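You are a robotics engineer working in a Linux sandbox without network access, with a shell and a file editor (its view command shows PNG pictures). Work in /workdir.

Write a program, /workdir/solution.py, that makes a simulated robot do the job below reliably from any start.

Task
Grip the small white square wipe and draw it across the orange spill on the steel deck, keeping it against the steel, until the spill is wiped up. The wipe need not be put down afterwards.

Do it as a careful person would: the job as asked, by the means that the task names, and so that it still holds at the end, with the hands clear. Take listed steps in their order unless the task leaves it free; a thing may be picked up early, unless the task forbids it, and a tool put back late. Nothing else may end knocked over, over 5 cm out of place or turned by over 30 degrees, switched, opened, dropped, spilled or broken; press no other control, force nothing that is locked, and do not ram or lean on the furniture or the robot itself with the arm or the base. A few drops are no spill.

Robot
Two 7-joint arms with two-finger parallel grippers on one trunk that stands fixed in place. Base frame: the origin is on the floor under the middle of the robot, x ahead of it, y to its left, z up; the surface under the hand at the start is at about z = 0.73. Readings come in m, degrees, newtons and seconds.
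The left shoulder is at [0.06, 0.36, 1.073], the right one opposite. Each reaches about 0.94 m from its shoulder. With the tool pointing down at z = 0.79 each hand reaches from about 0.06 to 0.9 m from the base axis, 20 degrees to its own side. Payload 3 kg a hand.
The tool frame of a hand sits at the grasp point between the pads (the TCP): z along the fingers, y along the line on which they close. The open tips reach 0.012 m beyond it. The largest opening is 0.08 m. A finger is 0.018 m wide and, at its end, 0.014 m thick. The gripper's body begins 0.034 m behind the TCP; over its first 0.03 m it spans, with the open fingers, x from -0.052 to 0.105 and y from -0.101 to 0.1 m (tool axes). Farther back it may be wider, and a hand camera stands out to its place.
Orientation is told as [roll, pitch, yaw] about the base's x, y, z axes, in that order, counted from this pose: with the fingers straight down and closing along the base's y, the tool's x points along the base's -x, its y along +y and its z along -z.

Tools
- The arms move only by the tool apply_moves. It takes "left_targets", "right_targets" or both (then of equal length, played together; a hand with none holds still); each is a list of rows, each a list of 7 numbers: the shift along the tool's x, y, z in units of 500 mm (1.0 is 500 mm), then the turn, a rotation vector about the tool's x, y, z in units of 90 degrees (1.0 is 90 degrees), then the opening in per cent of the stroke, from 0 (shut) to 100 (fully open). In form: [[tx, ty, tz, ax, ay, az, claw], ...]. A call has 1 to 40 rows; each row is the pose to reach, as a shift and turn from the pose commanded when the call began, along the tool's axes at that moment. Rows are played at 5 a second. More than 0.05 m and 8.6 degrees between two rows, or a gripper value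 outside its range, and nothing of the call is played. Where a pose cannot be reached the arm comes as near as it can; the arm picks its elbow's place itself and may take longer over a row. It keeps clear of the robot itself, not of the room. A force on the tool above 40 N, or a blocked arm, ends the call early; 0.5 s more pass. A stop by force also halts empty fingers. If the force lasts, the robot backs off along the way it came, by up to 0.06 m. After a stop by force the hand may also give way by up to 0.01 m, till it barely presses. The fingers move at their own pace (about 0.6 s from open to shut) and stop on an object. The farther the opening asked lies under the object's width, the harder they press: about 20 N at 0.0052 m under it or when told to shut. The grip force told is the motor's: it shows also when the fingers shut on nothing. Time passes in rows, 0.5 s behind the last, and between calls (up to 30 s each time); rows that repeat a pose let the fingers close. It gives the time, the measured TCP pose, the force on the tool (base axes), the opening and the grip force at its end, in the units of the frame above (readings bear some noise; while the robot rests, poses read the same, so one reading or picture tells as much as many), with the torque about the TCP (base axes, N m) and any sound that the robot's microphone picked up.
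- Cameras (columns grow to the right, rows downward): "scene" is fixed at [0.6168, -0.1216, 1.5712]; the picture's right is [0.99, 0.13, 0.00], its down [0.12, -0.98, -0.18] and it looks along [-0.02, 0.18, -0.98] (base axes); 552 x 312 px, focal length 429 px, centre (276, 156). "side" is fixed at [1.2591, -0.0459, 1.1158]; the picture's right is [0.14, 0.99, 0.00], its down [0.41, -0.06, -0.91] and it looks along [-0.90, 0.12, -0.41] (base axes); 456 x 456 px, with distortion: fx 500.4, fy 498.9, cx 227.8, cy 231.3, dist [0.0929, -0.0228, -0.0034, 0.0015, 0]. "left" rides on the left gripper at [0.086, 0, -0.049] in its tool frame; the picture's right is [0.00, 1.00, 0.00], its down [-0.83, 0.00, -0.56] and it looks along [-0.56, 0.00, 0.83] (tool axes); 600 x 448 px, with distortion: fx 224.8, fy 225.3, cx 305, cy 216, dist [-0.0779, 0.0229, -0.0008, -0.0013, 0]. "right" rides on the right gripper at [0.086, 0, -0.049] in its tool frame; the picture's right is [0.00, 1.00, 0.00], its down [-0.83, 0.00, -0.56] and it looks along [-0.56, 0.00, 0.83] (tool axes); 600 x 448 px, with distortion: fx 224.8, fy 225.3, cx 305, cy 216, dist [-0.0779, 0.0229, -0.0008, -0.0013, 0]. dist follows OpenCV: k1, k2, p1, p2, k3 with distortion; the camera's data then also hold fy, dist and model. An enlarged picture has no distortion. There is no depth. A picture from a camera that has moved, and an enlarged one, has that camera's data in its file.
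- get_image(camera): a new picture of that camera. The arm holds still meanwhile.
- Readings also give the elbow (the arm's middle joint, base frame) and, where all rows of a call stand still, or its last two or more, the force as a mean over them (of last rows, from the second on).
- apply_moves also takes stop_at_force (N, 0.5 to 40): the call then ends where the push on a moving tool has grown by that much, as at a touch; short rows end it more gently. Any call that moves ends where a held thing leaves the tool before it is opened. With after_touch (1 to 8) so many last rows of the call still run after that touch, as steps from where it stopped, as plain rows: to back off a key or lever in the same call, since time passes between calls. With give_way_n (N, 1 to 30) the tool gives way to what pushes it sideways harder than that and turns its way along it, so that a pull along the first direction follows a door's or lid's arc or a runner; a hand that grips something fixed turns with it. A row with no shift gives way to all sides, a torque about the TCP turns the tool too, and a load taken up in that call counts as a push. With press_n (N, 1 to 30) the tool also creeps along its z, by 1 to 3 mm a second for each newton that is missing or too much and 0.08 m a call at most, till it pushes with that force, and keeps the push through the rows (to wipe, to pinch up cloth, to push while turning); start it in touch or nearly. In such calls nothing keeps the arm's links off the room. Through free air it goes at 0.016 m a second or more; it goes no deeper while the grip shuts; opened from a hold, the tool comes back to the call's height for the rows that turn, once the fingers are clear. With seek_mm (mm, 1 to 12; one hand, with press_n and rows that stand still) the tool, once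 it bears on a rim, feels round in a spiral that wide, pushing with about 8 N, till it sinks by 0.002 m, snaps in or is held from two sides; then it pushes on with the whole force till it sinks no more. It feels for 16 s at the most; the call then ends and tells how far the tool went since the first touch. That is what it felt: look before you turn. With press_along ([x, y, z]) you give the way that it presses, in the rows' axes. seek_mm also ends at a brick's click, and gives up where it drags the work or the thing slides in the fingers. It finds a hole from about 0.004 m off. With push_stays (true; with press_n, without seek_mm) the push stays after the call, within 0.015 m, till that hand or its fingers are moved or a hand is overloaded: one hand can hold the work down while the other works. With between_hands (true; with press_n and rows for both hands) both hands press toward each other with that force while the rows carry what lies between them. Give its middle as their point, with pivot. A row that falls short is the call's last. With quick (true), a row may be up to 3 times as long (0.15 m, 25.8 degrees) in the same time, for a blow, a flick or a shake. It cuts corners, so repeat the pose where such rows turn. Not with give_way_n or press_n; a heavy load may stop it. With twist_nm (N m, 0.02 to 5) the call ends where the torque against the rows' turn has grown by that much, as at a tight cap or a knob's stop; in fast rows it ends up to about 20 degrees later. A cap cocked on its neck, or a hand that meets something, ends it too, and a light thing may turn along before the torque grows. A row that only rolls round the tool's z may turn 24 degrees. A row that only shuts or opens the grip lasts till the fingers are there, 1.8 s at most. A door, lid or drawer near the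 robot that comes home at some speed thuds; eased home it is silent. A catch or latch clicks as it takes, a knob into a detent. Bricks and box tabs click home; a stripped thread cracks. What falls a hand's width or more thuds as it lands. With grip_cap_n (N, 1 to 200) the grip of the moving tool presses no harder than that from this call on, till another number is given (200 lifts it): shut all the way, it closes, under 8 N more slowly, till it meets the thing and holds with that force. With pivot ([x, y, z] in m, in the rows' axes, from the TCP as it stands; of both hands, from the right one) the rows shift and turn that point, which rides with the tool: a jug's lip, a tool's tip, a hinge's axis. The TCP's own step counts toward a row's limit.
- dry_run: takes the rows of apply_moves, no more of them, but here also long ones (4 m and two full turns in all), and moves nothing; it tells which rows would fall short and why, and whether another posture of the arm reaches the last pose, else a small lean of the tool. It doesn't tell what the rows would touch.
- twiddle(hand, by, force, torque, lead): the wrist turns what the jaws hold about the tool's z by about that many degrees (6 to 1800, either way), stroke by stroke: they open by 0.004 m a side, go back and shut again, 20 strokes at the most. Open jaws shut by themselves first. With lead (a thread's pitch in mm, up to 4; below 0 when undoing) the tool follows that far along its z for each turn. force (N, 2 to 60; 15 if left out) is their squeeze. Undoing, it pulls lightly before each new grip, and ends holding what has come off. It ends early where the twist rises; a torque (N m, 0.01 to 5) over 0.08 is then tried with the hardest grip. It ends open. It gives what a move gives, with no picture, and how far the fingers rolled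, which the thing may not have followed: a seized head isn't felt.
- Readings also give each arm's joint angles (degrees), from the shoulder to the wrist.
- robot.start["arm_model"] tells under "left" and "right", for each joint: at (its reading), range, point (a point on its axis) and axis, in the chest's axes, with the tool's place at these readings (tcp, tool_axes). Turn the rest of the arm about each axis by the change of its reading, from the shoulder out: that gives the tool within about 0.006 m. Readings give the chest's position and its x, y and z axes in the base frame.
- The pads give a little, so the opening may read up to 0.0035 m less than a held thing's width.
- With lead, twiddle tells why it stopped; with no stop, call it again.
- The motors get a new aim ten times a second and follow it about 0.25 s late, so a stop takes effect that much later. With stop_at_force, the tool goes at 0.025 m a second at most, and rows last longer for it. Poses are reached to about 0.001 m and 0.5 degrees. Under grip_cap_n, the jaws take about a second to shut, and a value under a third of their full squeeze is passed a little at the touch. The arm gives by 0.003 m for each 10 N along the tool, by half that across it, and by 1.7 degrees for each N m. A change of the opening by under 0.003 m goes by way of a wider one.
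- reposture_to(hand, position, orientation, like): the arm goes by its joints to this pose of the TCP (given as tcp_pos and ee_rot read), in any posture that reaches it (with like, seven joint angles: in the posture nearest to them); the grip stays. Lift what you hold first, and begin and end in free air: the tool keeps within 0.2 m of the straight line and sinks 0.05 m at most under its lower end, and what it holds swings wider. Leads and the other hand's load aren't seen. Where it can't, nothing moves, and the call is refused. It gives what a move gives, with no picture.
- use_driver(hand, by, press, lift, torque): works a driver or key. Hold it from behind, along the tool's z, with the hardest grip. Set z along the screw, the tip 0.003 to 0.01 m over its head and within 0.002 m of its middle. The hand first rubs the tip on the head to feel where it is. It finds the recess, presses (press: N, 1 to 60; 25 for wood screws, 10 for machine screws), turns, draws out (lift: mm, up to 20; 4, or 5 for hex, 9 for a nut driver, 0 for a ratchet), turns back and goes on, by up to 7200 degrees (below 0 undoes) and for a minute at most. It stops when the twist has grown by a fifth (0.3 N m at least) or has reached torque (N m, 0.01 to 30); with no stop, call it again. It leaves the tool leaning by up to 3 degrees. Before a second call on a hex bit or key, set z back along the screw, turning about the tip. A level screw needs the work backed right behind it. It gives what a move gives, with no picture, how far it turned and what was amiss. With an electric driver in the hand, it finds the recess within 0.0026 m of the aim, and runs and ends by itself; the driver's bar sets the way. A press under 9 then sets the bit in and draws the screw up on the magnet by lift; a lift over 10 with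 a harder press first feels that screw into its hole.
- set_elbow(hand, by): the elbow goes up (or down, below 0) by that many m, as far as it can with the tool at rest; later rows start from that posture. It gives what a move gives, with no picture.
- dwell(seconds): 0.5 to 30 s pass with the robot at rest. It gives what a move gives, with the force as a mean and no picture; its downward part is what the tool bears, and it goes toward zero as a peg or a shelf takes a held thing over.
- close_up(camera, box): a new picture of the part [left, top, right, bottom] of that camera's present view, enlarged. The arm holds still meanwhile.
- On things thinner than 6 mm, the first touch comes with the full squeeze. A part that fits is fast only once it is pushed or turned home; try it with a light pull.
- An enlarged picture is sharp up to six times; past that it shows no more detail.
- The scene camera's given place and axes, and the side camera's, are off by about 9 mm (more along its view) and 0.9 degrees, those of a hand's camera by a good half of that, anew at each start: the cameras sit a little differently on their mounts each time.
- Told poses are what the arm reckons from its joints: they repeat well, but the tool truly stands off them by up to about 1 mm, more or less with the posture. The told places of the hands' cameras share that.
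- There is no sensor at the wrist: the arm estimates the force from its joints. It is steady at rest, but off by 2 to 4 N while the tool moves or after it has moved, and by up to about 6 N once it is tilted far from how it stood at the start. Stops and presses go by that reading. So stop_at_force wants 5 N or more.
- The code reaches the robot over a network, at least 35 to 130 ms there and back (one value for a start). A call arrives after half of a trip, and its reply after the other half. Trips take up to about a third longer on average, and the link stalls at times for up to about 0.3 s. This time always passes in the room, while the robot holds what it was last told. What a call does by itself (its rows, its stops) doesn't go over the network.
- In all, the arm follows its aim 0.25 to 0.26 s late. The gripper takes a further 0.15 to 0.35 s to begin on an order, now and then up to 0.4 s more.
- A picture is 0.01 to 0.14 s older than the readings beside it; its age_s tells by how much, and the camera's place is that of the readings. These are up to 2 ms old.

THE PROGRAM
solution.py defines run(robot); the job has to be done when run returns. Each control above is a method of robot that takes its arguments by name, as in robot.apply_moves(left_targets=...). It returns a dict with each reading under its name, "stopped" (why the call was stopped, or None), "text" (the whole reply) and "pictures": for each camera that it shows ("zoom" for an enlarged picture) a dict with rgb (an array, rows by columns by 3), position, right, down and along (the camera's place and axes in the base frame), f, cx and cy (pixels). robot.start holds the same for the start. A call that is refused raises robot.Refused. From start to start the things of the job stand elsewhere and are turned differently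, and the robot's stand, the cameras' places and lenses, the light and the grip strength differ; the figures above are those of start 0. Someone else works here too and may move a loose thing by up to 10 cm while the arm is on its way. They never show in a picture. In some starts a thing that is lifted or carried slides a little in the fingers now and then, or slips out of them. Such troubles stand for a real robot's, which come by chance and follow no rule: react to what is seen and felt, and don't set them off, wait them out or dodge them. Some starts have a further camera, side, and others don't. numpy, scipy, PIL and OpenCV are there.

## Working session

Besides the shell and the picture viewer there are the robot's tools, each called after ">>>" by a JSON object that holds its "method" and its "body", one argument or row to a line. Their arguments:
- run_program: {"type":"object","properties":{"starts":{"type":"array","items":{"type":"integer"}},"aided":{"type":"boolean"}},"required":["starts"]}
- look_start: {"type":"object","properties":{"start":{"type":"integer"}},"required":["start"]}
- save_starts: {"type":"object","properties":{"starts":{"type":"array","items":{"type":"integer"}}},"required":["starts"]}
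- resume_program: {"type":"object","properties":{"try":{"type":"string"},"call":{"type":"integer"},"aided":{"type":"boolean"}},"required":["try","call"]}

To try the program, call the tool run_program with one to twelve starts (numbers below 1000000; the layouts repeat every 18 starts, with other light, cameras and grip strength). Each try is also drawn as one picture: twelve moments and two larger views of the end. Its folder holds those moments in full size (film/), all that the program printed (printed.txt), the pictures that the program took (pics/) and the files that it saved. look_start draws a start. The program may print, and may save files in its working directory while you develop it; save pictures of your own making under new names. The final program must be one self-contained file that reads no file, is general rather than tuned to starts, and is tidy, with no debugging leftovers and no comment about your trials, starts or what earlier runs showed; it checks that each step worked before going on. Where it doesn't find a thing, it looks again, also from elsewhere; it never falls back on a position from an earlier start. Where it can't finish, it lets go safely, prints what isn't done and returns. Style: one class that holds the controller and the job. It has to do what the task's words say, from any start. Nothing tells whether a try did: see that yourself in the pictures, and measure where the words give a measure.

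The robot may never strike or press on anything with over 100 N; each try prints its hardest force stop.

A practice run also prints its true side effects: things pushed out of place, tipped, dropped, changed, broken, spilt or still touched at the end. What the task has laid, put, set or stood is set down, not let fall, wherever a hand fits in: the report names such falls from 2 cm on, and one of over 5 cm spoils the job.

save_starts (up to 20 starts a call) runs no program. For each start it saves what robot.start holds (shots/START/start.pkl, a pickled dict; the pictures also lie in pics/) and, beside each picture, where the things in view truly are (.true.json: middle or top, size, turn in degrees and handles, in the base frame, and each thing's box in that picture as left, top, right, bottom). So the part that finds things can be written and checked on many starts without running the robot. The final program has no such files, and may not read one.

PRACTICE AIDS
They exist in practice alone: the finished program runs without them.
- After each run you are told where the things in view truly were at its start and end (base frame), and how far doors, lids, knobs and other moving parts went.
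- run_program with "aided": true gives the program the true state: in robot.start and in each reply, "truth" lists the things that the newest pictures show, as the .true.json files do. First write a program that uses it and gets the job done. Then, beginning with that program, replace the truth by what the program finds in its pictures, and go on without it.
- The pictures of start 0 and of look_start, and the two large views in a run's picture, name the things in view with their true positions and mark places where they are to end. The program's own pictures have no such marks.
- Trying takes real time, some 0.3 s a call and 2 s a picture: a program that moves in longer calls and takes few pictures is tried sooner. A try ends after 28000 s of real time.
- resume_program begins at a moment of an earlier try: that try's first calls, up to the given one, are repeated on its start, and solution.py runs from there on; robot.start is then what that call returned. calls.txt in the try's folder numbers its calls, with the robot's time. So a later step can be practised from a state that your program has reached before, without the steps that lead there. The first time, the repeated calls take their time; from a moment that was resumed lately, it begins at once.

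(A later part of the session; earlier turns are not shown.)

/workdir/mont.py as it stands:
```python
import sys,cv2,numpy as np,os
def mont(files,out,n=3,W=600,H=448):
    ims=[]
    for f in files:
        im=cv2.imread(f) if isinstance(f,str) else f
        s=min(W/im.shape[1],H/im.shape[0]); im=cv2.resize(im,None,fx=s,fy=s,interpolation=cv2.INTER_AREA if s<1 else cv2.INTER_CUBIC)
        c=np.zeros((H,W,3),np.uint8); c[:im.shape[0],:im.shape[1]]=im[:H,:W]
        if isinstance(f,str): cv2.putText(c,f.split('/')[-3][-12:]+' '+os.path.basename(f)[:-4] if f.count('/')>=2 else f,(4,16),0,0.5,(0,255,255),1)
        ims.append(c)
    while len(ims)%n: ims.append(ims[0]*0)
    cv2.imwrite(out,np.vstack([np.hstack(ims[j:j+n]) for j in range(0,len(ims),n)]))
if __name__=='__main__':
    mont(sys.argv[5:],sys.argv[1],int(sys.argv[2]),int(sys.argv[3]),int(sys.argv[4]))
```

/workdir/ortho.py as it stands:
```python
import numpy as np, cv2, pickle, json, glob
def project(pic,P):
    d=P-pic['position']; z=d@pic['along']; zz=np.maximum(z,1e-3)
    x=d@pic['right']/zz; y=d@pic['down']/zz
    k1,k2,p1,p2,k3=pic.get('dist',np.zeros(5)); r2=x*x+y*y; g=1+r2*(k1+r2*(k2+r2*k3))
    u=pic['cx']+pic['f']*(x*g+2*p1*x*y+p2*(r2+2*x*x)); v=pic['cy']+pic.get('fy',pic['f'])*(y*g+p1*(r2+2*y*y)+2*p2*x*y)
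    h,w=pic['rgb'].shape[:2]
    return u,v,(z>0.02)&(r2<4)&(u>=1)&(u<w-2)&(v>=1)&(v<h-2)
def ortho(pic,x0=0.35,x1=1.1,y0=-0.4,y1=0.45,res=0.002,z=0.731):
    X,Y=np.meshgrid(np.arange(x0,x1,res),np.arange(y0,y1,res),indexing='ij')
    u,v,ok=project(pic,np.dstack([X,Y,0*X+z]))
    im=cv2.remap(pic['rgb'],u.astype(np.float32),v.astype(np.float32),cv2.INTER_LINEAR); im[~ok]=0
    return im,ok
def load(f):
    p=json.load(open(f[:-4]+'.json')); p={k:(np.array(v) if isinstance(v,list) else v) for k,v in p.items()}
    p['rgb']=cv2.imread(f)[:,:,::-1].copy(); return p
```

>>> {"method": "run_program", "body": {
  "starts": [0,2,5,7,9],
  "aided": true
}}

```text
start 0: the program ran to its end; ended at 62 s after 39 calls; force stops 0; side effects: none; picture: runs/005_start0/film.png
truly, at the start (base frame, m): lint-free wipe middle [0.825, 0.037, 0.731], its own corners [[0.752, 0.116, 0.731], [0.748, -0.032, 0.732], [0.895, -0.039, 0.731], [0.899, 0.108, 0.731]], 100% lying open; pipette comb middle [0.8, 0.29, 0.815], turned -90.0 degrees; hex key middle [0.734, -0.15, 0.732], turned -70.0 degrees; glass tube middle [0.8, -0.286, 0.788], turned -90.0 degrees; glass tube middle [0.8, -0.358, 0.788], turned -90.0 degrees; glass tube middle [0.953, -0.176, 1.01], turned -90.0 degrees; glass tube middle [0.953, -0.148, 1.01], turned -90.0 degrees; blue tube stand middle [0.8, -0.36, 0.755], turned -90.0 degrees; digital scale tare button middle [0.779, 0.495, 0.749], slid to -0.0 (shut 0.0, open 0.002); glass tube middle [0.955, -0.4, 0.955], turned -90.0 degrees; multiwell plate middle [1.031, -0.233, 0.989], turned -90.0 degrees
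truly, at the end (base frame, m): lint-free wipe middle [0.769, 0.04, 0.739], its own corners [[0.709, 0.028, 0.731], [0.738, 0.024, 0.731], [0.749, 0.087, 0.741], [0.765, 0.059, 0.732]], 24% lying open; pipette comb middle [0.8, 0.29, 0.815], turned -90.0 degrees; glass tube middle [0.8, -0.358, 0.788], turned -90.0 degrees; digital scale tare button middle [0.779, 0.495, 0.749], slid to -0.0 (shut 0.0, open 0.002); glass tube middle [0.8, -0.286, 0.788], turned -90.0 degrees; hex key middle [0.734, -0.15, 0.732], turned -70.0 degrees; blue tube stand middle [0.8, -0.36, 0.755], turned -90.0 degrees
truly, parts that move: digital scale tare button slides from 0 (shut) to 2 (open) mm: -0 at the start, -0 to -0 on the way, -0 at the end; far left machine door turns from 0 (shut) to 100 (open) degrees: 0 at the start, 0 to 0 on the way, 0 at the end

start 2: the program ran to its end; ended at 63 s after 39 calls; force stops 0; side effects: none; picture: runs/005_start2/film.png
truly, at the start (base frame, m): lint-free wipe middle [0.825, -0.013, 0.731], its own corners [[0.752, 0.066, 0.731], [0.748, -0.081, 0.732], [0.895, -0.089, 0.731], [0.899, 0.058, 0.731]], 100% lying open; pipette comb middle [0.8, 0.24, 0.815], turned -90.0 degrees; glass tube middle [0.8, -0.336, 0.788], turned -90.0 degrees; glass tube middle [0.8, -0.408, 0.788], turned -90.0 degrees; hex key middle [0.832, -0.2, 0.732], turned -70.0 degrees; blue tube stand middle [0.8, -0.41, 0.755], turned -90.0 degrees; glass tube middle [0.953, -0.226, 1.01], turned -90.0 degrees
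truly, at the end (base frame, m): lint-free wipe middle [0.781, -0.023, 0.738], its own corners [[0.729, 0.005, 0.731], [0.727, -0.041, 0.731], [0.757, -0.032, 0.731], [0.849, -0.032, 0.731]], 41% lying open; glass tube middle [0.8, -0.336, 0.788], turned -90.0 degrees; glass tube middle [0.8, -0.408, 0.788], turned -90.0 degrees; hex key middle [0.832, -0.2, 0.732], turned -70.0 degrees; blue tube stand middle [0.8, -0.41, 0.755], turned -90.0 degrees; glass tube middle [0.953, -0.255, 1.01], turned -90.0 degrees; glass tube middle [0.953, -0.226, 1.01], turned -90.0 degrees; glass tube middle [0.953, -0.283, 1.01], turned -90.0 degrees; glass tube middle [0.953, -0.198, 1.01], turned -90.0 degrees; glass tube middle [0.953, -0.311, 1.01], turned -90.0 degrees; pipette comb middle [0.8, 0.24, 0.815], turned -90.0 degrees; digital scale tare button middle [0.779, 0.445, 0.749], slid to -0.0 (shut 0.0, open 0.002); multiwell plate middle [1.031, -0.283, 0.989], turned -90.0 degrees
truly, parts that move: digital scale tare button slides from 0 (shut) to 2 (open) mm: -0 at the start, -0 to -0 on the way, -0 at the end; lift column slides from 0 (shut) to 120 (open) mm: -0 at the start, -0 to -0 on the way, -0 at the end; far left machine door turns from 0 (shut) to 100 (open) degrees: 0 at the start, 0 to 0 on the way, 0 at the end; middle left machine door turns from 0 (shut) to 100 (open) degrees: 0 at the start, 0 to 0 on the way, 0 at the end; plate carrier turns from 0 (shut) to 180 (open) degrees: 0 at the start, 0 to 0 on the way, 0 at the end

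start 5: the program ran to its end; ended at 66 s after 39 calls; force stops 0; side effects: none; picture: runs/005_start5/film.png
truly, at the start (base frame, m): lint-free wipe middle [0.725, 0.087, 0.731], its own corners [[0.652, 0.166, 0.731], [0.648, 0.018, 0.732], [0.795, 0.011, 0.731], [0.799, 0.158, 0.731]], 100% lying open; glass tube middle [0.7, -0.236, 0.788], turned -90.0 degrees; glass tube middle [0.7, -0.308, 0.788], turned -90.0 degrees; glass tube middle [0.853, -0.212, 1.01], turned -90.0 degrees; glass tube middle [0.853, -0.183, 1.01], turned -90.0 degrees; blue tube stand middle [0.7, -0.31, 0.755], turned -90.0 degrees; hex key middle [0.634, -0.1, 0.732], turned -70.0 degrees; glass tube middle [0.853, -0.155, 1.01], turned -90.0 degrees; glass tube middle [0.853, -0.126, 1.01], turned -90.0 degrees; glass tube middle [0.853, -0.098, 1.01], turned -90.0 degrees; glass tube middle [0.855, -0.35, 0.955], turned -90.0 degrees; glass tube middle [0.855, -0.378, 0.955], turned -90.0 degrees; glass tube middle [0.886, -0.35, 0.955], turned -90.0 degrees; glass tube middle [0.886, -0.379, 0.955], turned -90.0 degrees; multiwell plate middle [0.931, -0.183, 0.989], turned -90.0 degrees; pipette comb middle [0.7, 0.34, 0.815], turned -90.0 degrees
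truly, at the end (base frame, m): lint-free wipe middle [0.685, 0.088, 0.738], its own corners [[0.605, 0.126, 0.731], [0.662, 0.091, 0.733], [0.702, 0.07, 0.731], [0.732, 0.135, 0.732]], 46% lying open; pipette comb middle [0.7, 0.34, 0.815], turned -90.0 degrees; glass tube middle [0.7, -0.308, 0.788], turned -90.0 degrees; glass tube middle [0.7, -0.236, 0.788], turned -90.0 degrees; blue tube stand middle [0.7, -0.31, 0.755], turned -90.0 degrees; glass tube middle [0.855, -0.35, 0.955], turned -90.0 degrees; glass tube middle [0.855, -0.378, 0.955], turned -90.0 degrees; hex key middle [0.634, -0.1, 0.732], turned -70.0 degrees; glass tube middle [0.855, -0.407, 0.955], turned -90.0 degrees; glass tube middle [0.855, -0.435, 0.955], turned -90.0 degrees; reject pot middle [0.715, -0.55, 0.773], turned -90.0 degrees; glass tube middle [0.855, -0.464, 0.955], turned -90.0 degrees; glass tube middle [0.853, -0.183, 1.01], turned -90.0 degrees; glass tube middle [0.855, -0.492, 0.955], turned -90.0 degrees; glass tube middle [0.886, -0.407, 0.955], turned -90.0 degrees; glass tube middle [0.853, -0.155, 1.01], turned -90.0 degrees
truly, parts that move: far left machine door turns from 0 (shut) to 100 (open) degrees: 0 at the start, 0 to 0 on the way, 0 at the end

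start 7: the program ran to its end; ended at 64 s after 39 calls; force stops 0; side effects: none; picture: runs/005_start7/film.png
truly, at the start (base frame, m): lint-free wipe middle [0.775, -0.013, 0.731], its own corners [[0.702, 0.066, 0.731], [0.698, -0.082, 0.732], [0.845, -0.089, 0.731], [0.849, 0.058, 0.731]], 100% lying open; glass tube middle [0.75, -0.336, 0.788], turned -90.0 degrees; glass tube middle [0.75, -0.408, 0.788], turned -90.0 degrees; pipette comb middle [0.75, 0.24, 0.815], turned -90.0 degrees; blue tube stand middle [0.75, -0.41, 0.755], turned -90.0 degrees; hex key middle [0.775, -0.2, 0.732], turned -70.0 degrees; digital scale tare button middle [0.729, 0.445, 0.749], slid to -0.0 (shut 0.0, open 0.002); reject pot middle [0.765, -0.65, 0.773], turned -90.0 degrees; plate carrier middle [0.981, -0.409, 0.968], turned to 0.0 degrees (shut 0.0, open 180.0)
truly, at the end (base frame, m): lint-free wipe middle [0.733, 0.009, 0.739], its own corners [[0.671, 0.021, 0.731], [0.701, -0.032, 0.731], [0.745, -0.019, 0.731], [0.811, 0.022, 0.731]], 35% lying open; glass tube middle [0.75, -0.336, 0.788], turned -90.0 degrees; glass tube middle [0.75, -0.408, 0.788], turned -90.0 degrees; hex key middle [0.775, -0.2, 0.732], turned -70.0 degrees; blue tube stand middle [0.75, -0.41, 0.755], turned -90.0 degrees; pipette comb middle [0.75, 0.24, 0.815], turned -90.0 degrees; digital scale tare button middle [0.729, 0.445, 0.749], slid to -0.0 (shut 0.0, open 0.002); glass tube middle [0.905, -0.45, 0.955], turned -90.0 degrees; glass tube middle [0.905, -0.478, 0.955], turned -90.0 degrees; glass tube middle [0.935, -0.45, 0.955], turned -90.0 degrees; glass tube middle [0.905, -0.507, 0.955], turned -90.0 degrees; spray bottle trigger middle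 [0.736, 0.702, 0.955], turned to -0.0 degrees (shut 0.0, open 20.0); glass tube middle [0.936, -0.479, 0.955], turned -90.0 degrees
truly, parts that move: digital scale tare button slides from 0 (shut) to 2 (open) mm: -0 at the start, -0 to -0 on the way, -0 at the end; plate carrier turns from 0 (shut) to 180 (open) degrees: 0 at the start, 0 to 0 on the way, 0 at the end; lift column slides from 0 (shut) to 120 (open) mm: -0 at the start, -0 to -0 on the way, -0 at the end; far left machine door turns from 0 (shut) to 100 (open) degrees: 0 at the start, 0 to 0 on the way, 0 at the end; middle left machine door turns from 0 (shut) to 100 (open) degrees: 0 at the start, 0 to 0 on the way, 0 at the end; spray bottle trigger turns from 0 (shut) to 20 (open) degrees: -0 at the start, -0 to -0 on the way, -0 at the end

start 9: the program ran to its end; ended at 64 s after 39 calls; force stops 0; side effects: none; picture: runs/005_start9/film.png
truly, at the start (base frame, m): lint-free wipe middle [0.825, 0.087, 0.731], its own corners [[0.752, 0.166, 0.731], [0.748, 0.019, 0.732], [0.895, 0.011, 0.731], [0.899, 0.158, 0.731]], 100% lying open; glass tube middle [0.8, -0.236, 0.788], turned -90.0 degrees; glass tube middle [0.8, -0.308, 0.788], turned -90.0 degrees; blue tube stand middle [0.8, -0.31, 0.755], turned -90.0 degrees; pipette comb middle [0.8, 0.34, 0.815], turned -90.0 degrees; glass tube middle [0.953, -0.211, 1.01], turned -90.0 degrees; glass tube middle [0.953, -0.24, 1.01], turned -90.0 degrees; glass tube middle [0.953, -0.183, 1.01], turned -90.0 degrees; glass tube middle [0.953, -0.268, 1.01], turned -90.0 degrees; glass tube middle [0.953, -0.155, 1.01], turned -90.0 degrees; hex key middle [0.912, -0.1, 0.732], turned -70.0 degrees; glass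 tube middle [0.953, -0.126, 1.01], turned -90.0 degrees; glass tube middle [0.953, -0.098, 1.01], turned -90.0 degrees
truly, at the end (base frame, m): lint-free wipe middle [0.79, 0.061, 0.74], its own corners [[0.734, 0.104, 0.731], [0.757, 0.068, 0.731], [0.766, 0.031, 0.732], [0.839, 0.092, 0.731]], 32% lying open; pipette comb middle [0.8, 0.34, 0.815], turned -90.0 degrees; glass tube middle [0.8, -0.308, 0.788], turned -90.0 degrees; glass tube middle [0.8, -0.236, 0.788], turned -90.0 degrees; digital scale tare button middle [0.779, 0.545, 0.749], slid to -0.0 (shut 0.0, open 0.002); blue tube stand middle [0.8, -0.31, 0.755], turned -90.0 degrees
truly, parts that move: far left machine door turns from 0 (shut) to 100 (open) degrees: 0 at the start, 0 to 0 on the way, 0 at the end; middle left machine door turns from 0 (shut) to 100 (open) degrees: 0 at the start, 0 to 0 on the way, 0 at the end; lift column slides from 0 (shut) to 120 (open) mm: -0 at the start, -0 to -0 on the way, -0 at the end; digital scale tare button slides from 0 (shut) to 2 (open) mm: -0 at the start, -0 to -0 on the way, -0 at the end
```

```bash
cd /workdir; ls runs/005_start0 runs/005_start0/pics | grep -v json | tr '\n' ' '; L=$(find runs/005_start2 -name log.txt); cut -c1-150 $L; for s in 0 5 7 9; do grep -E 'MOVED|^pinch|^wipe|^home|^touch' $(find runs/005_start$s -name log.txt) | cut -c1-110; done;  python3 mont.py view/m.png 5 400 300 $(ls runs/005_start2/pics/*.png | grep -v 000_)
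```

```text
runs/005_start0: calls.txt film film.png log.txt pics printed.txt solution.py  runs/005_start0/pics: 000_left.png 000_right.png 000_scene.png 000_side.png 003_left.png 004_scene.png 006_left.png 008_left.png 011_left.png 014_left.png 017_left.png 023_left.png 024_zoom.png 025_right.png 032_left.png 033_zoom.png 034_right.png 041_left.png 043_left.png 045_left.png 046_scene.png spill [ 0.61  -0.079  0.73 ] wipe [ 0.825 -0.013  0.731]
park 9 t 2.4 [0.48, 0.3401, 1.0004] [-0.1, -0.1, -0.1] F [0.4, 0.2, 1.0] w 0.08 0.1 stop 
plan 0.035 10 0.6967105061287028
survey 11 t 5.2 [0.6699, -0.0128, 0.9593] [-0.1, 0.1, 0.0] F [0.2, -0.9, 1.0] w 0.08 0.1 stop 
  truth survey ([0.825, -0.013, 0.731], 1.0, 0.732)
hover 5 t 6.9 [0.7724, -0.0358, 0.8739] [-0.1, -10.2, 24.6] F [-2.5, 0.4, -1.5] w 0.052 0.0 stop 
  truth hover ([0.825, -0.013, 0.731], 1.0, 0.732)
low 4 t 8.3 [0.7888, -0.0297, 0.7721] [0.1, -10.0, 24.4] F [0.5, 0.7, 0.3] w 0.052 0.1 stop 
  truth low ([0.825, -0.013, 0.731], 1.0, 0.732)
touch 15 t 11.4 [0.7919, -0.0289, 0.7459] [0.1, -10.0, 24.4] F [0.6, 0.0, -0.9] w 0.052 0.0 stop stopped in row 12 (right hand): the force on the tool
  truth touch ([0.826, -0.012, 0.731], 1.0, 0.732)
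press 3 t 12.7 [0.7934, -0.028, 0.7457] [0.0, -10.2, 24.4] F [-0.4, 1.3, 5.5] w 0.052 0.0 stop 
pinch 3 t 15.5 [0.7928, -0.0283, 0.7457] [0.1, -10.2, 24.3] F [-0.1, 2.0, 5.0] w 0.0022 27.8 stop 
  truth pinch ([0.82, -0.014, 0.735], 0.76, 0.755)
lift 5 t 17.1 [0.7822, -0.0326, 0.8002] [0.0, -9.6, 24.2] F [-0.6, 1.4, -0.4] w 0.0022 27.0 stop 
  truth lift ([0.804, -0.024, 0.759], 0.48, 0.803)
to 6 t 19.1 [0.6707, -0.0394, 0.7604] [0.0, 0.0, 13.7] F [0.4, 0.2, -0.2] w 0.0022 26.9 stop 
touch 9 t 21.3 [0.6708, -0.0392, 0.7469] [0.0, 0.0, 13.7] F [0.6, 0.0, -0.3] w 0.0022 27.1 stop stopped in row 8 (right hand): the force on the tool c
wipe 39 t 29.7 [0.6699, -0.1177, 0.7462] [0.0, -0.1, 13.4] F [-1.8, 1.3, 4.5] w 0.0022 27.2 stop 
away 11 t 32.4 [0.6098, -0.3308, 0.837] [0.0, 0.0, 13.3] F [0.1, 0.8, -1.0] w 0.0022 27.1 stop 
  truth away ([0.621, -0.328, 0.787], 0.22, 0.841)
to 12 t 35.8 [0.6701, -0.0388, 0.7602] [0.0, 0.0, 13.6] F [0.6, 0.3, -0.6] w 0.0022 27.1 stop 
touch 9 t 37.9 [0.6711, -0.0388, 0.7474] [0.0, 0.0, 13.6] F [-0.2, 0.3, 2.6] w 0.0022 27.3 stop stopped in row 8 (right hand): the force on the tool c
wipe 39 t 46.2 [0.6694, -0.1198, 0.7466] [0.0, -0.2, 13.5] F [-1.8, 2.1, 5.6] w 0.0022 27.2 stop 
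away 11 t 49.0 [0.6105, -0.3292, 0.8375] [-0.1, 0.3, 13.3] F [-0.4, 1.6, 0.5] w 0.0022 26.6 stop 
  truth away ([0.621, -0.326, 0.79], 0.21, 0.841)
plan 0.015 5 0.6954025271695298
back 15 t 52.8 [0.7714, -0.0185, 0.7662] [-0.1, -5.4, 25.6] F [0.5, 1.9, -1.1] w 0.0022 27.3 stop 
touch 11 t 55.2 [0.7711, -0.019, 0.7474] [-0.1, -4.8, 25.6] F [-0.1, -0.4, 0.7] w 0.0022 27.3 stop stopped in row 9 (right hand): the force on the too
open 3 t 56.9 [0.7707, -0.0195, 0.7486] [0.3, -5.2, 25.5] F [-1.6, 0.2, -1.5] w 0.0524 0.1 stop 
up 5 t 58.4 [0.761, -0.0235, 0.8772] [0.3, -4.9, 25.5] F [0.2, -0.6, -0.9] w 0.0524 0.0 stop 
  truth up ([0.781, -0.023, 0.738], 0.41, 0.76)
survey 5 t 60.2 [0.6707, -0.0131, 0.9596] [-0.5, -0.2, 0.2] F [-1.0, 1.0, -1.6] w 0.0524 0.0 stop 
  truth survey ([0.781, -0.023, 0.738], 0.41, 0.76)
home 9 t 62.7 [0.6096, -0.2501, 0.9798] [0.2, -0.2, 0.0] F [0.2, 3.5, -1.0] w 0.0 19.6 stop 
  truth home ([0.781, -0.023, 0.738], 0.41, 0.76)
touch 16 t 11.3 [0.7906, 0.051, 0.7452] [0.2, -10.0, -22.5] F [1.0, 2.0, 2.0] w 0.0521 0.0 stop stopped in row
pinch 3 t 15.1 [0.7925, 0.0509, 0.745] [0.0, -10.3, -22.5] F [0.3, 1.3, 7.5] w 0.0023 19.9 stop 
touch 9 t 20.8 [0.6615, 0.0317, 0.7462] [-0.2, -0.2, -17.0] F [-0.7, 0.8, 3.3] w 0.0023 20.1 stop stopped in r
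wipe 39 t 29.2 [0.6599, -0.0492, 0.7453] [0.2, 0.1, -17.0] F [-1.6, 1.1, 6.3] w 0.0023 20.0 stop 
touch 9 t 37.1 [0.6613, 0.0321, 0.7477] [-0.1, -0.1, -17.1] F [-0.1, 0.8, 3.4] w 0.0023 20.1 stop stopped in r
wipe 39 t 45.4 [0.659, -0.0491, 0.747] [0.2, 0.1, -17.3] F [-3.8, -0.7, 7.8] w 0.0023 20.3 stop 
touch 11 t 54.2 [0.7716, 0.0435, 0.7509] [0.0, -5.0, -23.9] F [1.4, 0.2, 3.3] w 0.0023 19.7 stop stopped in ro
home 8 t 61.4 [0.6006, 0.2502, 0.9802] [-0.2, -0.3, 0.2] F [0.3, -0.2, -0.3] w 0.0 15.5 stop 
touch 15 t 11.3 [0.7254, 0.0871, 0.7437] [0.1, -0.1, -22.4] F [-0.1, 0.3, 1.2] w 0.052 0.0 stop stopped in row
pinch 3 t 18.5 [0.7266, 0.087, 0.7438] [0.1, 0.0, -22.5] F [-0.4, -0.3, 6.4] w 0.004 2.8 stop 
touch 8 t 24.6 [0.5592, 0.0492, 0.746] [0.0, -0.3, -19.2] F [-1.0, 0.8, 1.3] w 0.0022 33.6 stop stopped in row
wipe 39 t 33.0 [0.5576, -0.03, 0.7451] [0.1, 0.2, -19.2] F [-1.3, 0.9, 7.5] w 0.0022 33.5 stop 
touch 9 t 41.0 [0.5594, 0.0502, 0.7468] [0.0, 0.0, -19.3] F [-0.9, 0.8, 1.5] w 0.0022 33.7 stop stopped in row
wipe 39 t 49.4 [0.5569, -0.0305, 0.7458] [0.0, 0.0, -19.4] F [-2.9, 0.1, 5.6] w 0.0022 34.2 stop 
touch 11 t 58.9 [0.6861, 0.0874, 0.7462] [-0.1, 0.3, -23.3] F [0.5, 0.8, 1.8] w 0.0022 34.0 stop stopped in ro
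home 6 t 66.0 [0.4973, 0.2497, 0.9801] [-0.1, -0.1, 0.2] F [0.3, -0.3, -0.2] w 0.0 24.0 stop 
touch 15 t 11.8 [0.761, -0.02, 0.7445] [0.0, -5.2, 25.7] F [-1.0, -0.2, 0.7] w 0.052 0.1 stop stopped in row 1
pinch 3 t 15.7 [0.7616, -0.0198, 0.7445] [0.0, -5.3, 25.6] F [-0.3, -1.3, 6.5] w 0.0022 29.4 stop 
touch 9 t 21.7 [0.6117, -0.0502, 0.7458] [-0.1, -0.1, 14.2] F [0.7, -0.8, 2.1] w 0.0022 29.2 stop stopped in r
wipe 39 t 30.1 [0.6108, -0.1307, 0.7453] [0.2, 0.1, 14.3] F [-1.5, -0.6, 5.3] w 0.0022 28.5 stop 
touch 8 t 38.2 [0.6116, -0.0501, 0.7479] [-0.4, 0.0, 14.4] F [0.9, 0.5, 1.2] w 0.0022 29.0 stop stopped in row
wipe 39 t 46.6 [0.6112, -0.1315, 0.7471] [0.2, 0.1, 14.4] F [-0.9, -1.8, 4.1] w 0.0022 28.5 stop 
touch 11 t 55.9 [0.7358, -0.0132, 0.7476] [-0.1, 0.1, 27.1] F [0.8, -0.3, 2.2] w 0.0022 29.2 stop stopped in r
home 9 t 63.4 [0.5507, -0.2494, 0.9808] [0.0, 0.1, 0.0] F [0.0, 0.9, 0.2] w 0.0 22.9 stop 
touch 16 t 12.1 [0.8001, 0.0954, 0.745] [-0.1, -8.0, -20.0] F [0.3, -0.5, 1.0] w 0.0519 0.0 stop stopped in ro
pinch 3 t 16.4 [0.8009, 0.095, 0.7448] [0.2, -8.3, -20.2] F [-1.2, 1.7, 6.6] w 0.0023 23.1 stop 
touch 9 t 22.1 [0.6847, 0.0418, 0.7475] [0.1, 0.0, -16.1] F [-0.6, 1.3, 2.0] w 0.0023 23.1 stop stopped in row
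wipe 39 t 30.5 [0.6826, -0.0374, 0.7466] [0.0, -0.1, -16.2] F [-3.7, 1.2, 6.2] w 0.0023 23.0 stop 
touch 9 t 38.6 [0.6841, 0.043, 0.7499] [0.1, -0.1, -16.2] F [0.7, 1.0, 1.7] w 0.0023 23.4 stop stopped in row 
wipe 39 t 47.0 [0.6833, -0.0381, 0.7488] [-0.1, 0.4, -16.2] F [-1.9, 0.0, 6.5] w 0.0023 23.2 stop 
touch 11 t 56.5 [0.7863, 0.0869, 0.7488] [-0.1, 0.0, -20.4] F [-0.1, 0.1, 2.6] w 0.0023 22.8 stop stopped in r
home 6 t 63.7 [0.6244, 0.2507, 0.9794] [-0.3, -0.2, 0.0] F [0.2, -0.6, -0.6] w 0.0 18.2 stop 
```

View /workdir/view/m.png

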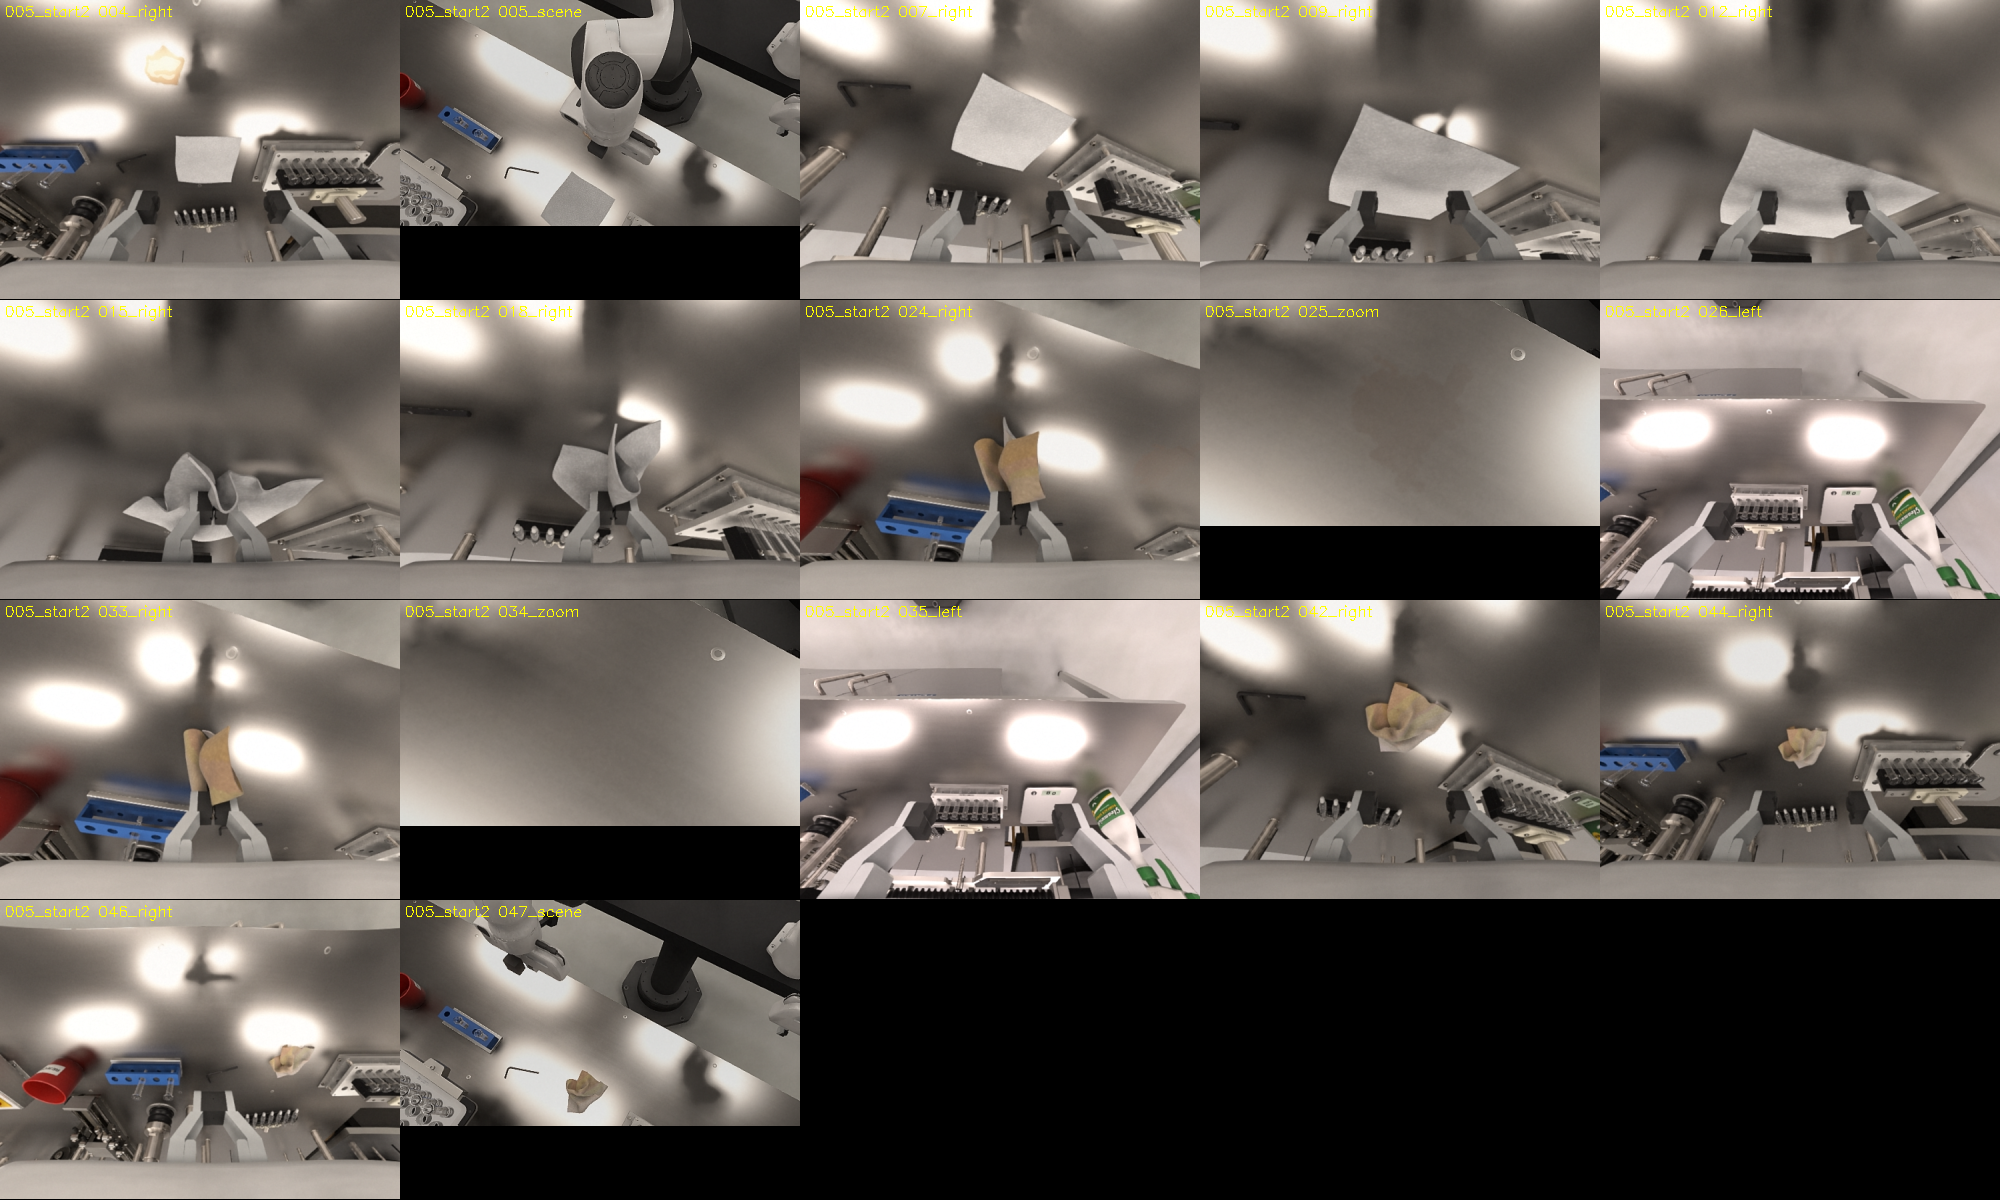

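```bash
cd /workdir; cat > t_res.py <<'EOF'
from ortho import *
from mont import mont
fs=[('runs/002_start12/pics/001_zoom.png',(.52,-.026)),('runs/002_start12/pics/026_zoom.png',(.52,-.026)),('runs/003_start12/pics/031_zoom.png',(.52,-.026)),('runs/003_start12/pics/028_right.png',(.52,-.026))]
for s,c in [(0,(.601,-.008)),(2,(.61,-.079)),(5,(.498,.01)),(7,(.551,-.091)),(9,(.624,.003))]:
    for f in sorted(glob.glob(f'runs/005_start{s}/pics/*zoom.png')): fs.append((f,c))
ims=[]
for f,c in fs:
    p=load(f); p['rgb']=cv2.GaussianBlur(p['rgb'].astype(np.float32),(0,0),1.5 if 'zoom' in f else 0.5)
    im,ok=ortho(p,c[0]-.13,c[0]+.13,c[1]-.13,c[1]+.13,0.001)
    a=np.log((im[...,0]+8)/(im[...,2]+8)); a=cv2.GaussianBlur(a,(0,0),2); a-=np.median(a[ok]); a[~ok]=0
    print(f,np.percentile(a[60:200,60:200],[1,50,90,99,100]).round(3))
    ims+= [im[::-1,::-1,::-1].astype(np.uint8).copy(),cv2.applyColorMap(np.clip(128+a*1280,0,255).astype(np.uint8),cv2.COLORMAP_JET)[::-1,::-1].copy()]
mont(ims,'view/m.png',8,220,220)
EOF
python3 t_res.py
```

```text
runs/002_start12/pics/001_zoom.png [-0.151  0.     0.412  0.512  0.533]
runs/002_start12/pics/026_zoom.png [-0.153  0.001  0.023  0.042  0.045]
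runs/003_start12/pics/031_zoom.png [-0.147 -0.     0.006  0.011  0.014]
runs/003_start12/pics/028_right.png [-0.103  0.008  0.107  0.134  0.14 ]
runs/005_start0/pics/024_zoom.png [-0.013  0.001  0.011  0.078  0.146]
runs/005_start0/pics/033_zoom.png [-0.011  0.     0.004  0.007  0.013]
runs/005_start2/pics/025_zoom.png [-0.016  0.011  0.037  0.054  0.062]
runs/005_start2/pics/034_zoom.png [-0.016  0.006  0.013  0.017  0.022]
runs/005_start5/pics/025_zoom.png [-0.023  0.003  0.012  0.02   0.025]
runs/005_start5/pics/034_zoom.png [-0.022  0.001  0.006  0.01   0.014]
runs/005_start7/pics/025_zoom.png [-0.011  0.002  0.019  0.022  0.024]
runs/005_start7/pics/034_zoom.png [-0.01   0.001  0.008  0.01   0.011]
runs/005_start9/pics/025_zoom.png [-0.004  0.001  0.022  0.03   0.033]
runs/005_start9/pics/034_zoom.png [-0.003  0.001  0.005  0.01   0.012]
```

View /workdir/view/m.png

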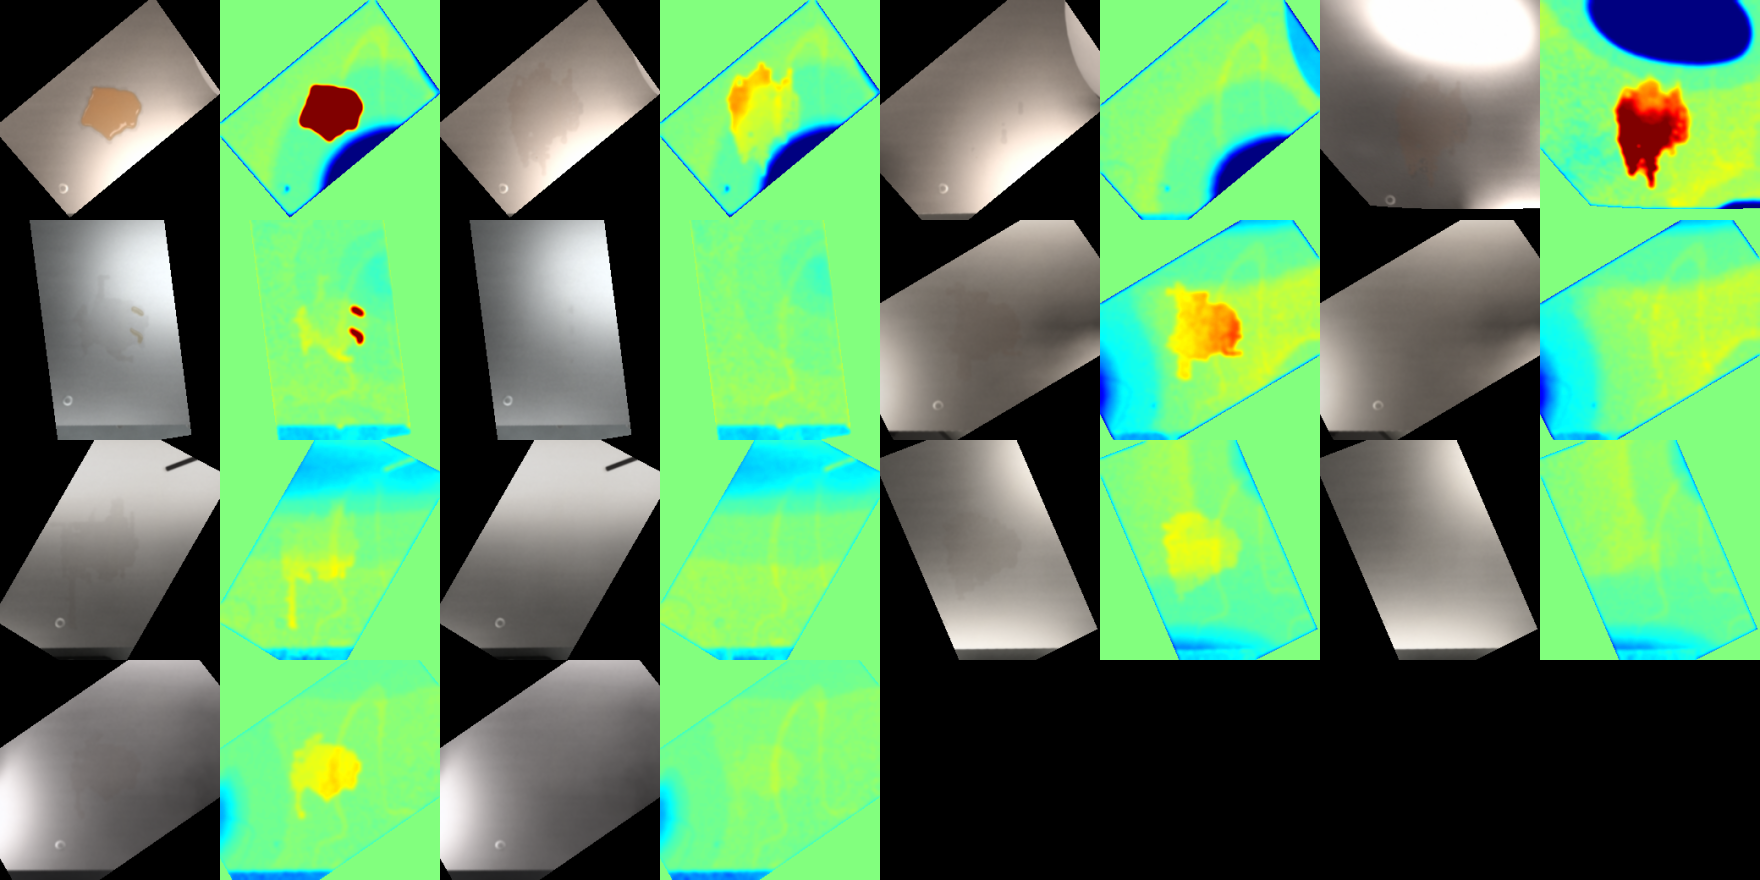

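>>> {"method": "save_starts", "body": {
  "starts": [18,19,20,21,22,23,24,25,26,27,28,29,30,31,32,33,34,35,36,37]
}}

```text
shots/18: start.pkl, pics/000_scene.true.json, pics/000_right.true.json, pics/000_left.true.json, pics/000_side.true.json
shots/19: start.pkl, pics/000_scene.true.json, pics/000_right.true.json, pics/000_left.true.json, pics/000_side.true.json
shots/20: start.pkl, pics/000_scene.true.json, pics/000_right.true.json, pics/000_left.true.json, pics/000_side.true.json
shots/21: start.pkl, pics/000_scene.true.json, pics/000_right.true.json, pics/000_left.true.json, pics/000_side.true.json
shots/22: start.pkl, pics/000_scene.true.json, pics/000_right.true.json, pics/000_left.true.json, pics/000_side.true.json
shots/23: start.pkl, pics/000_scene.true.json, pics/000_right.true.json, pics/000_left.true.json, pics/000_side.true.json
shots/24: start.pkl, pics/000_scene.true.json, pics/000_right.true.json, pics/000_left.true.json, pics/000_side.true.json
shots/25: start.pkl, pics/000_scene.true.json, pics/000_right.true.json, pics/000_left.true.json, pics/000_side.true.json
shots/26: start.pkl, pics/000_scene.true.json, pics/000_right.true.json, pics/000_left.true.json, pics/000_side.true.json
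shots/27: start.pkl, pics/000_scene.true.json, pics/000_right.true.json, pics/000_left.true.json, pics/000_side.true.json
shots/28: start.pkl, pics/000_scene.true.json, pics/000_right.true.json, pics/000_left.true.json, pics/000_side.true.json
shots/29: start.pkl, pics/000_scene.true.json, pics/000_right.true.json, pics/000_left.true.json, pics/000_side.true.json
shots/30: start.pkl, pics/000_scene.true.json, pics/000_right.true.json, pics/000_left.true.json, pics/000_side.true.json
shots/31: start.pkl, pics/000_scene.true.json, pics/000_right.true.json, pics/000_left.true.json, pics/000_side.true.json
shots/32: start.pkl, pics/000_scene.true.json, pics/000_right.true.json, pics/000_left.true.json, pics/000_side.true.json
shots/33: start.pkl, pics/000_scene.true.json, pics/000_right.true.json, pics/000_left.true.json, pics/000_side.true.json
shots/34: start.pkl, pics/000_scene.true.json, pics/000_right.true.json, pics/000_left.true.json, pics/000_side.true.json
shots/35: start.pkl, pics/000_scene.true.json, pics/000_right.true.json, pics/000_left.true.json, pics/000_side.true.json
shots/36: start.pkl, pics/000_scene.true.json, pics/000_right.true.json, pics/000_left.true.json, pics/000_side.true.json
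shots/37: start.pkl, pics/000_scene.true.json, pics/000_right.true.json, pics/000_left.true.json, pics/000_side.true.json
```

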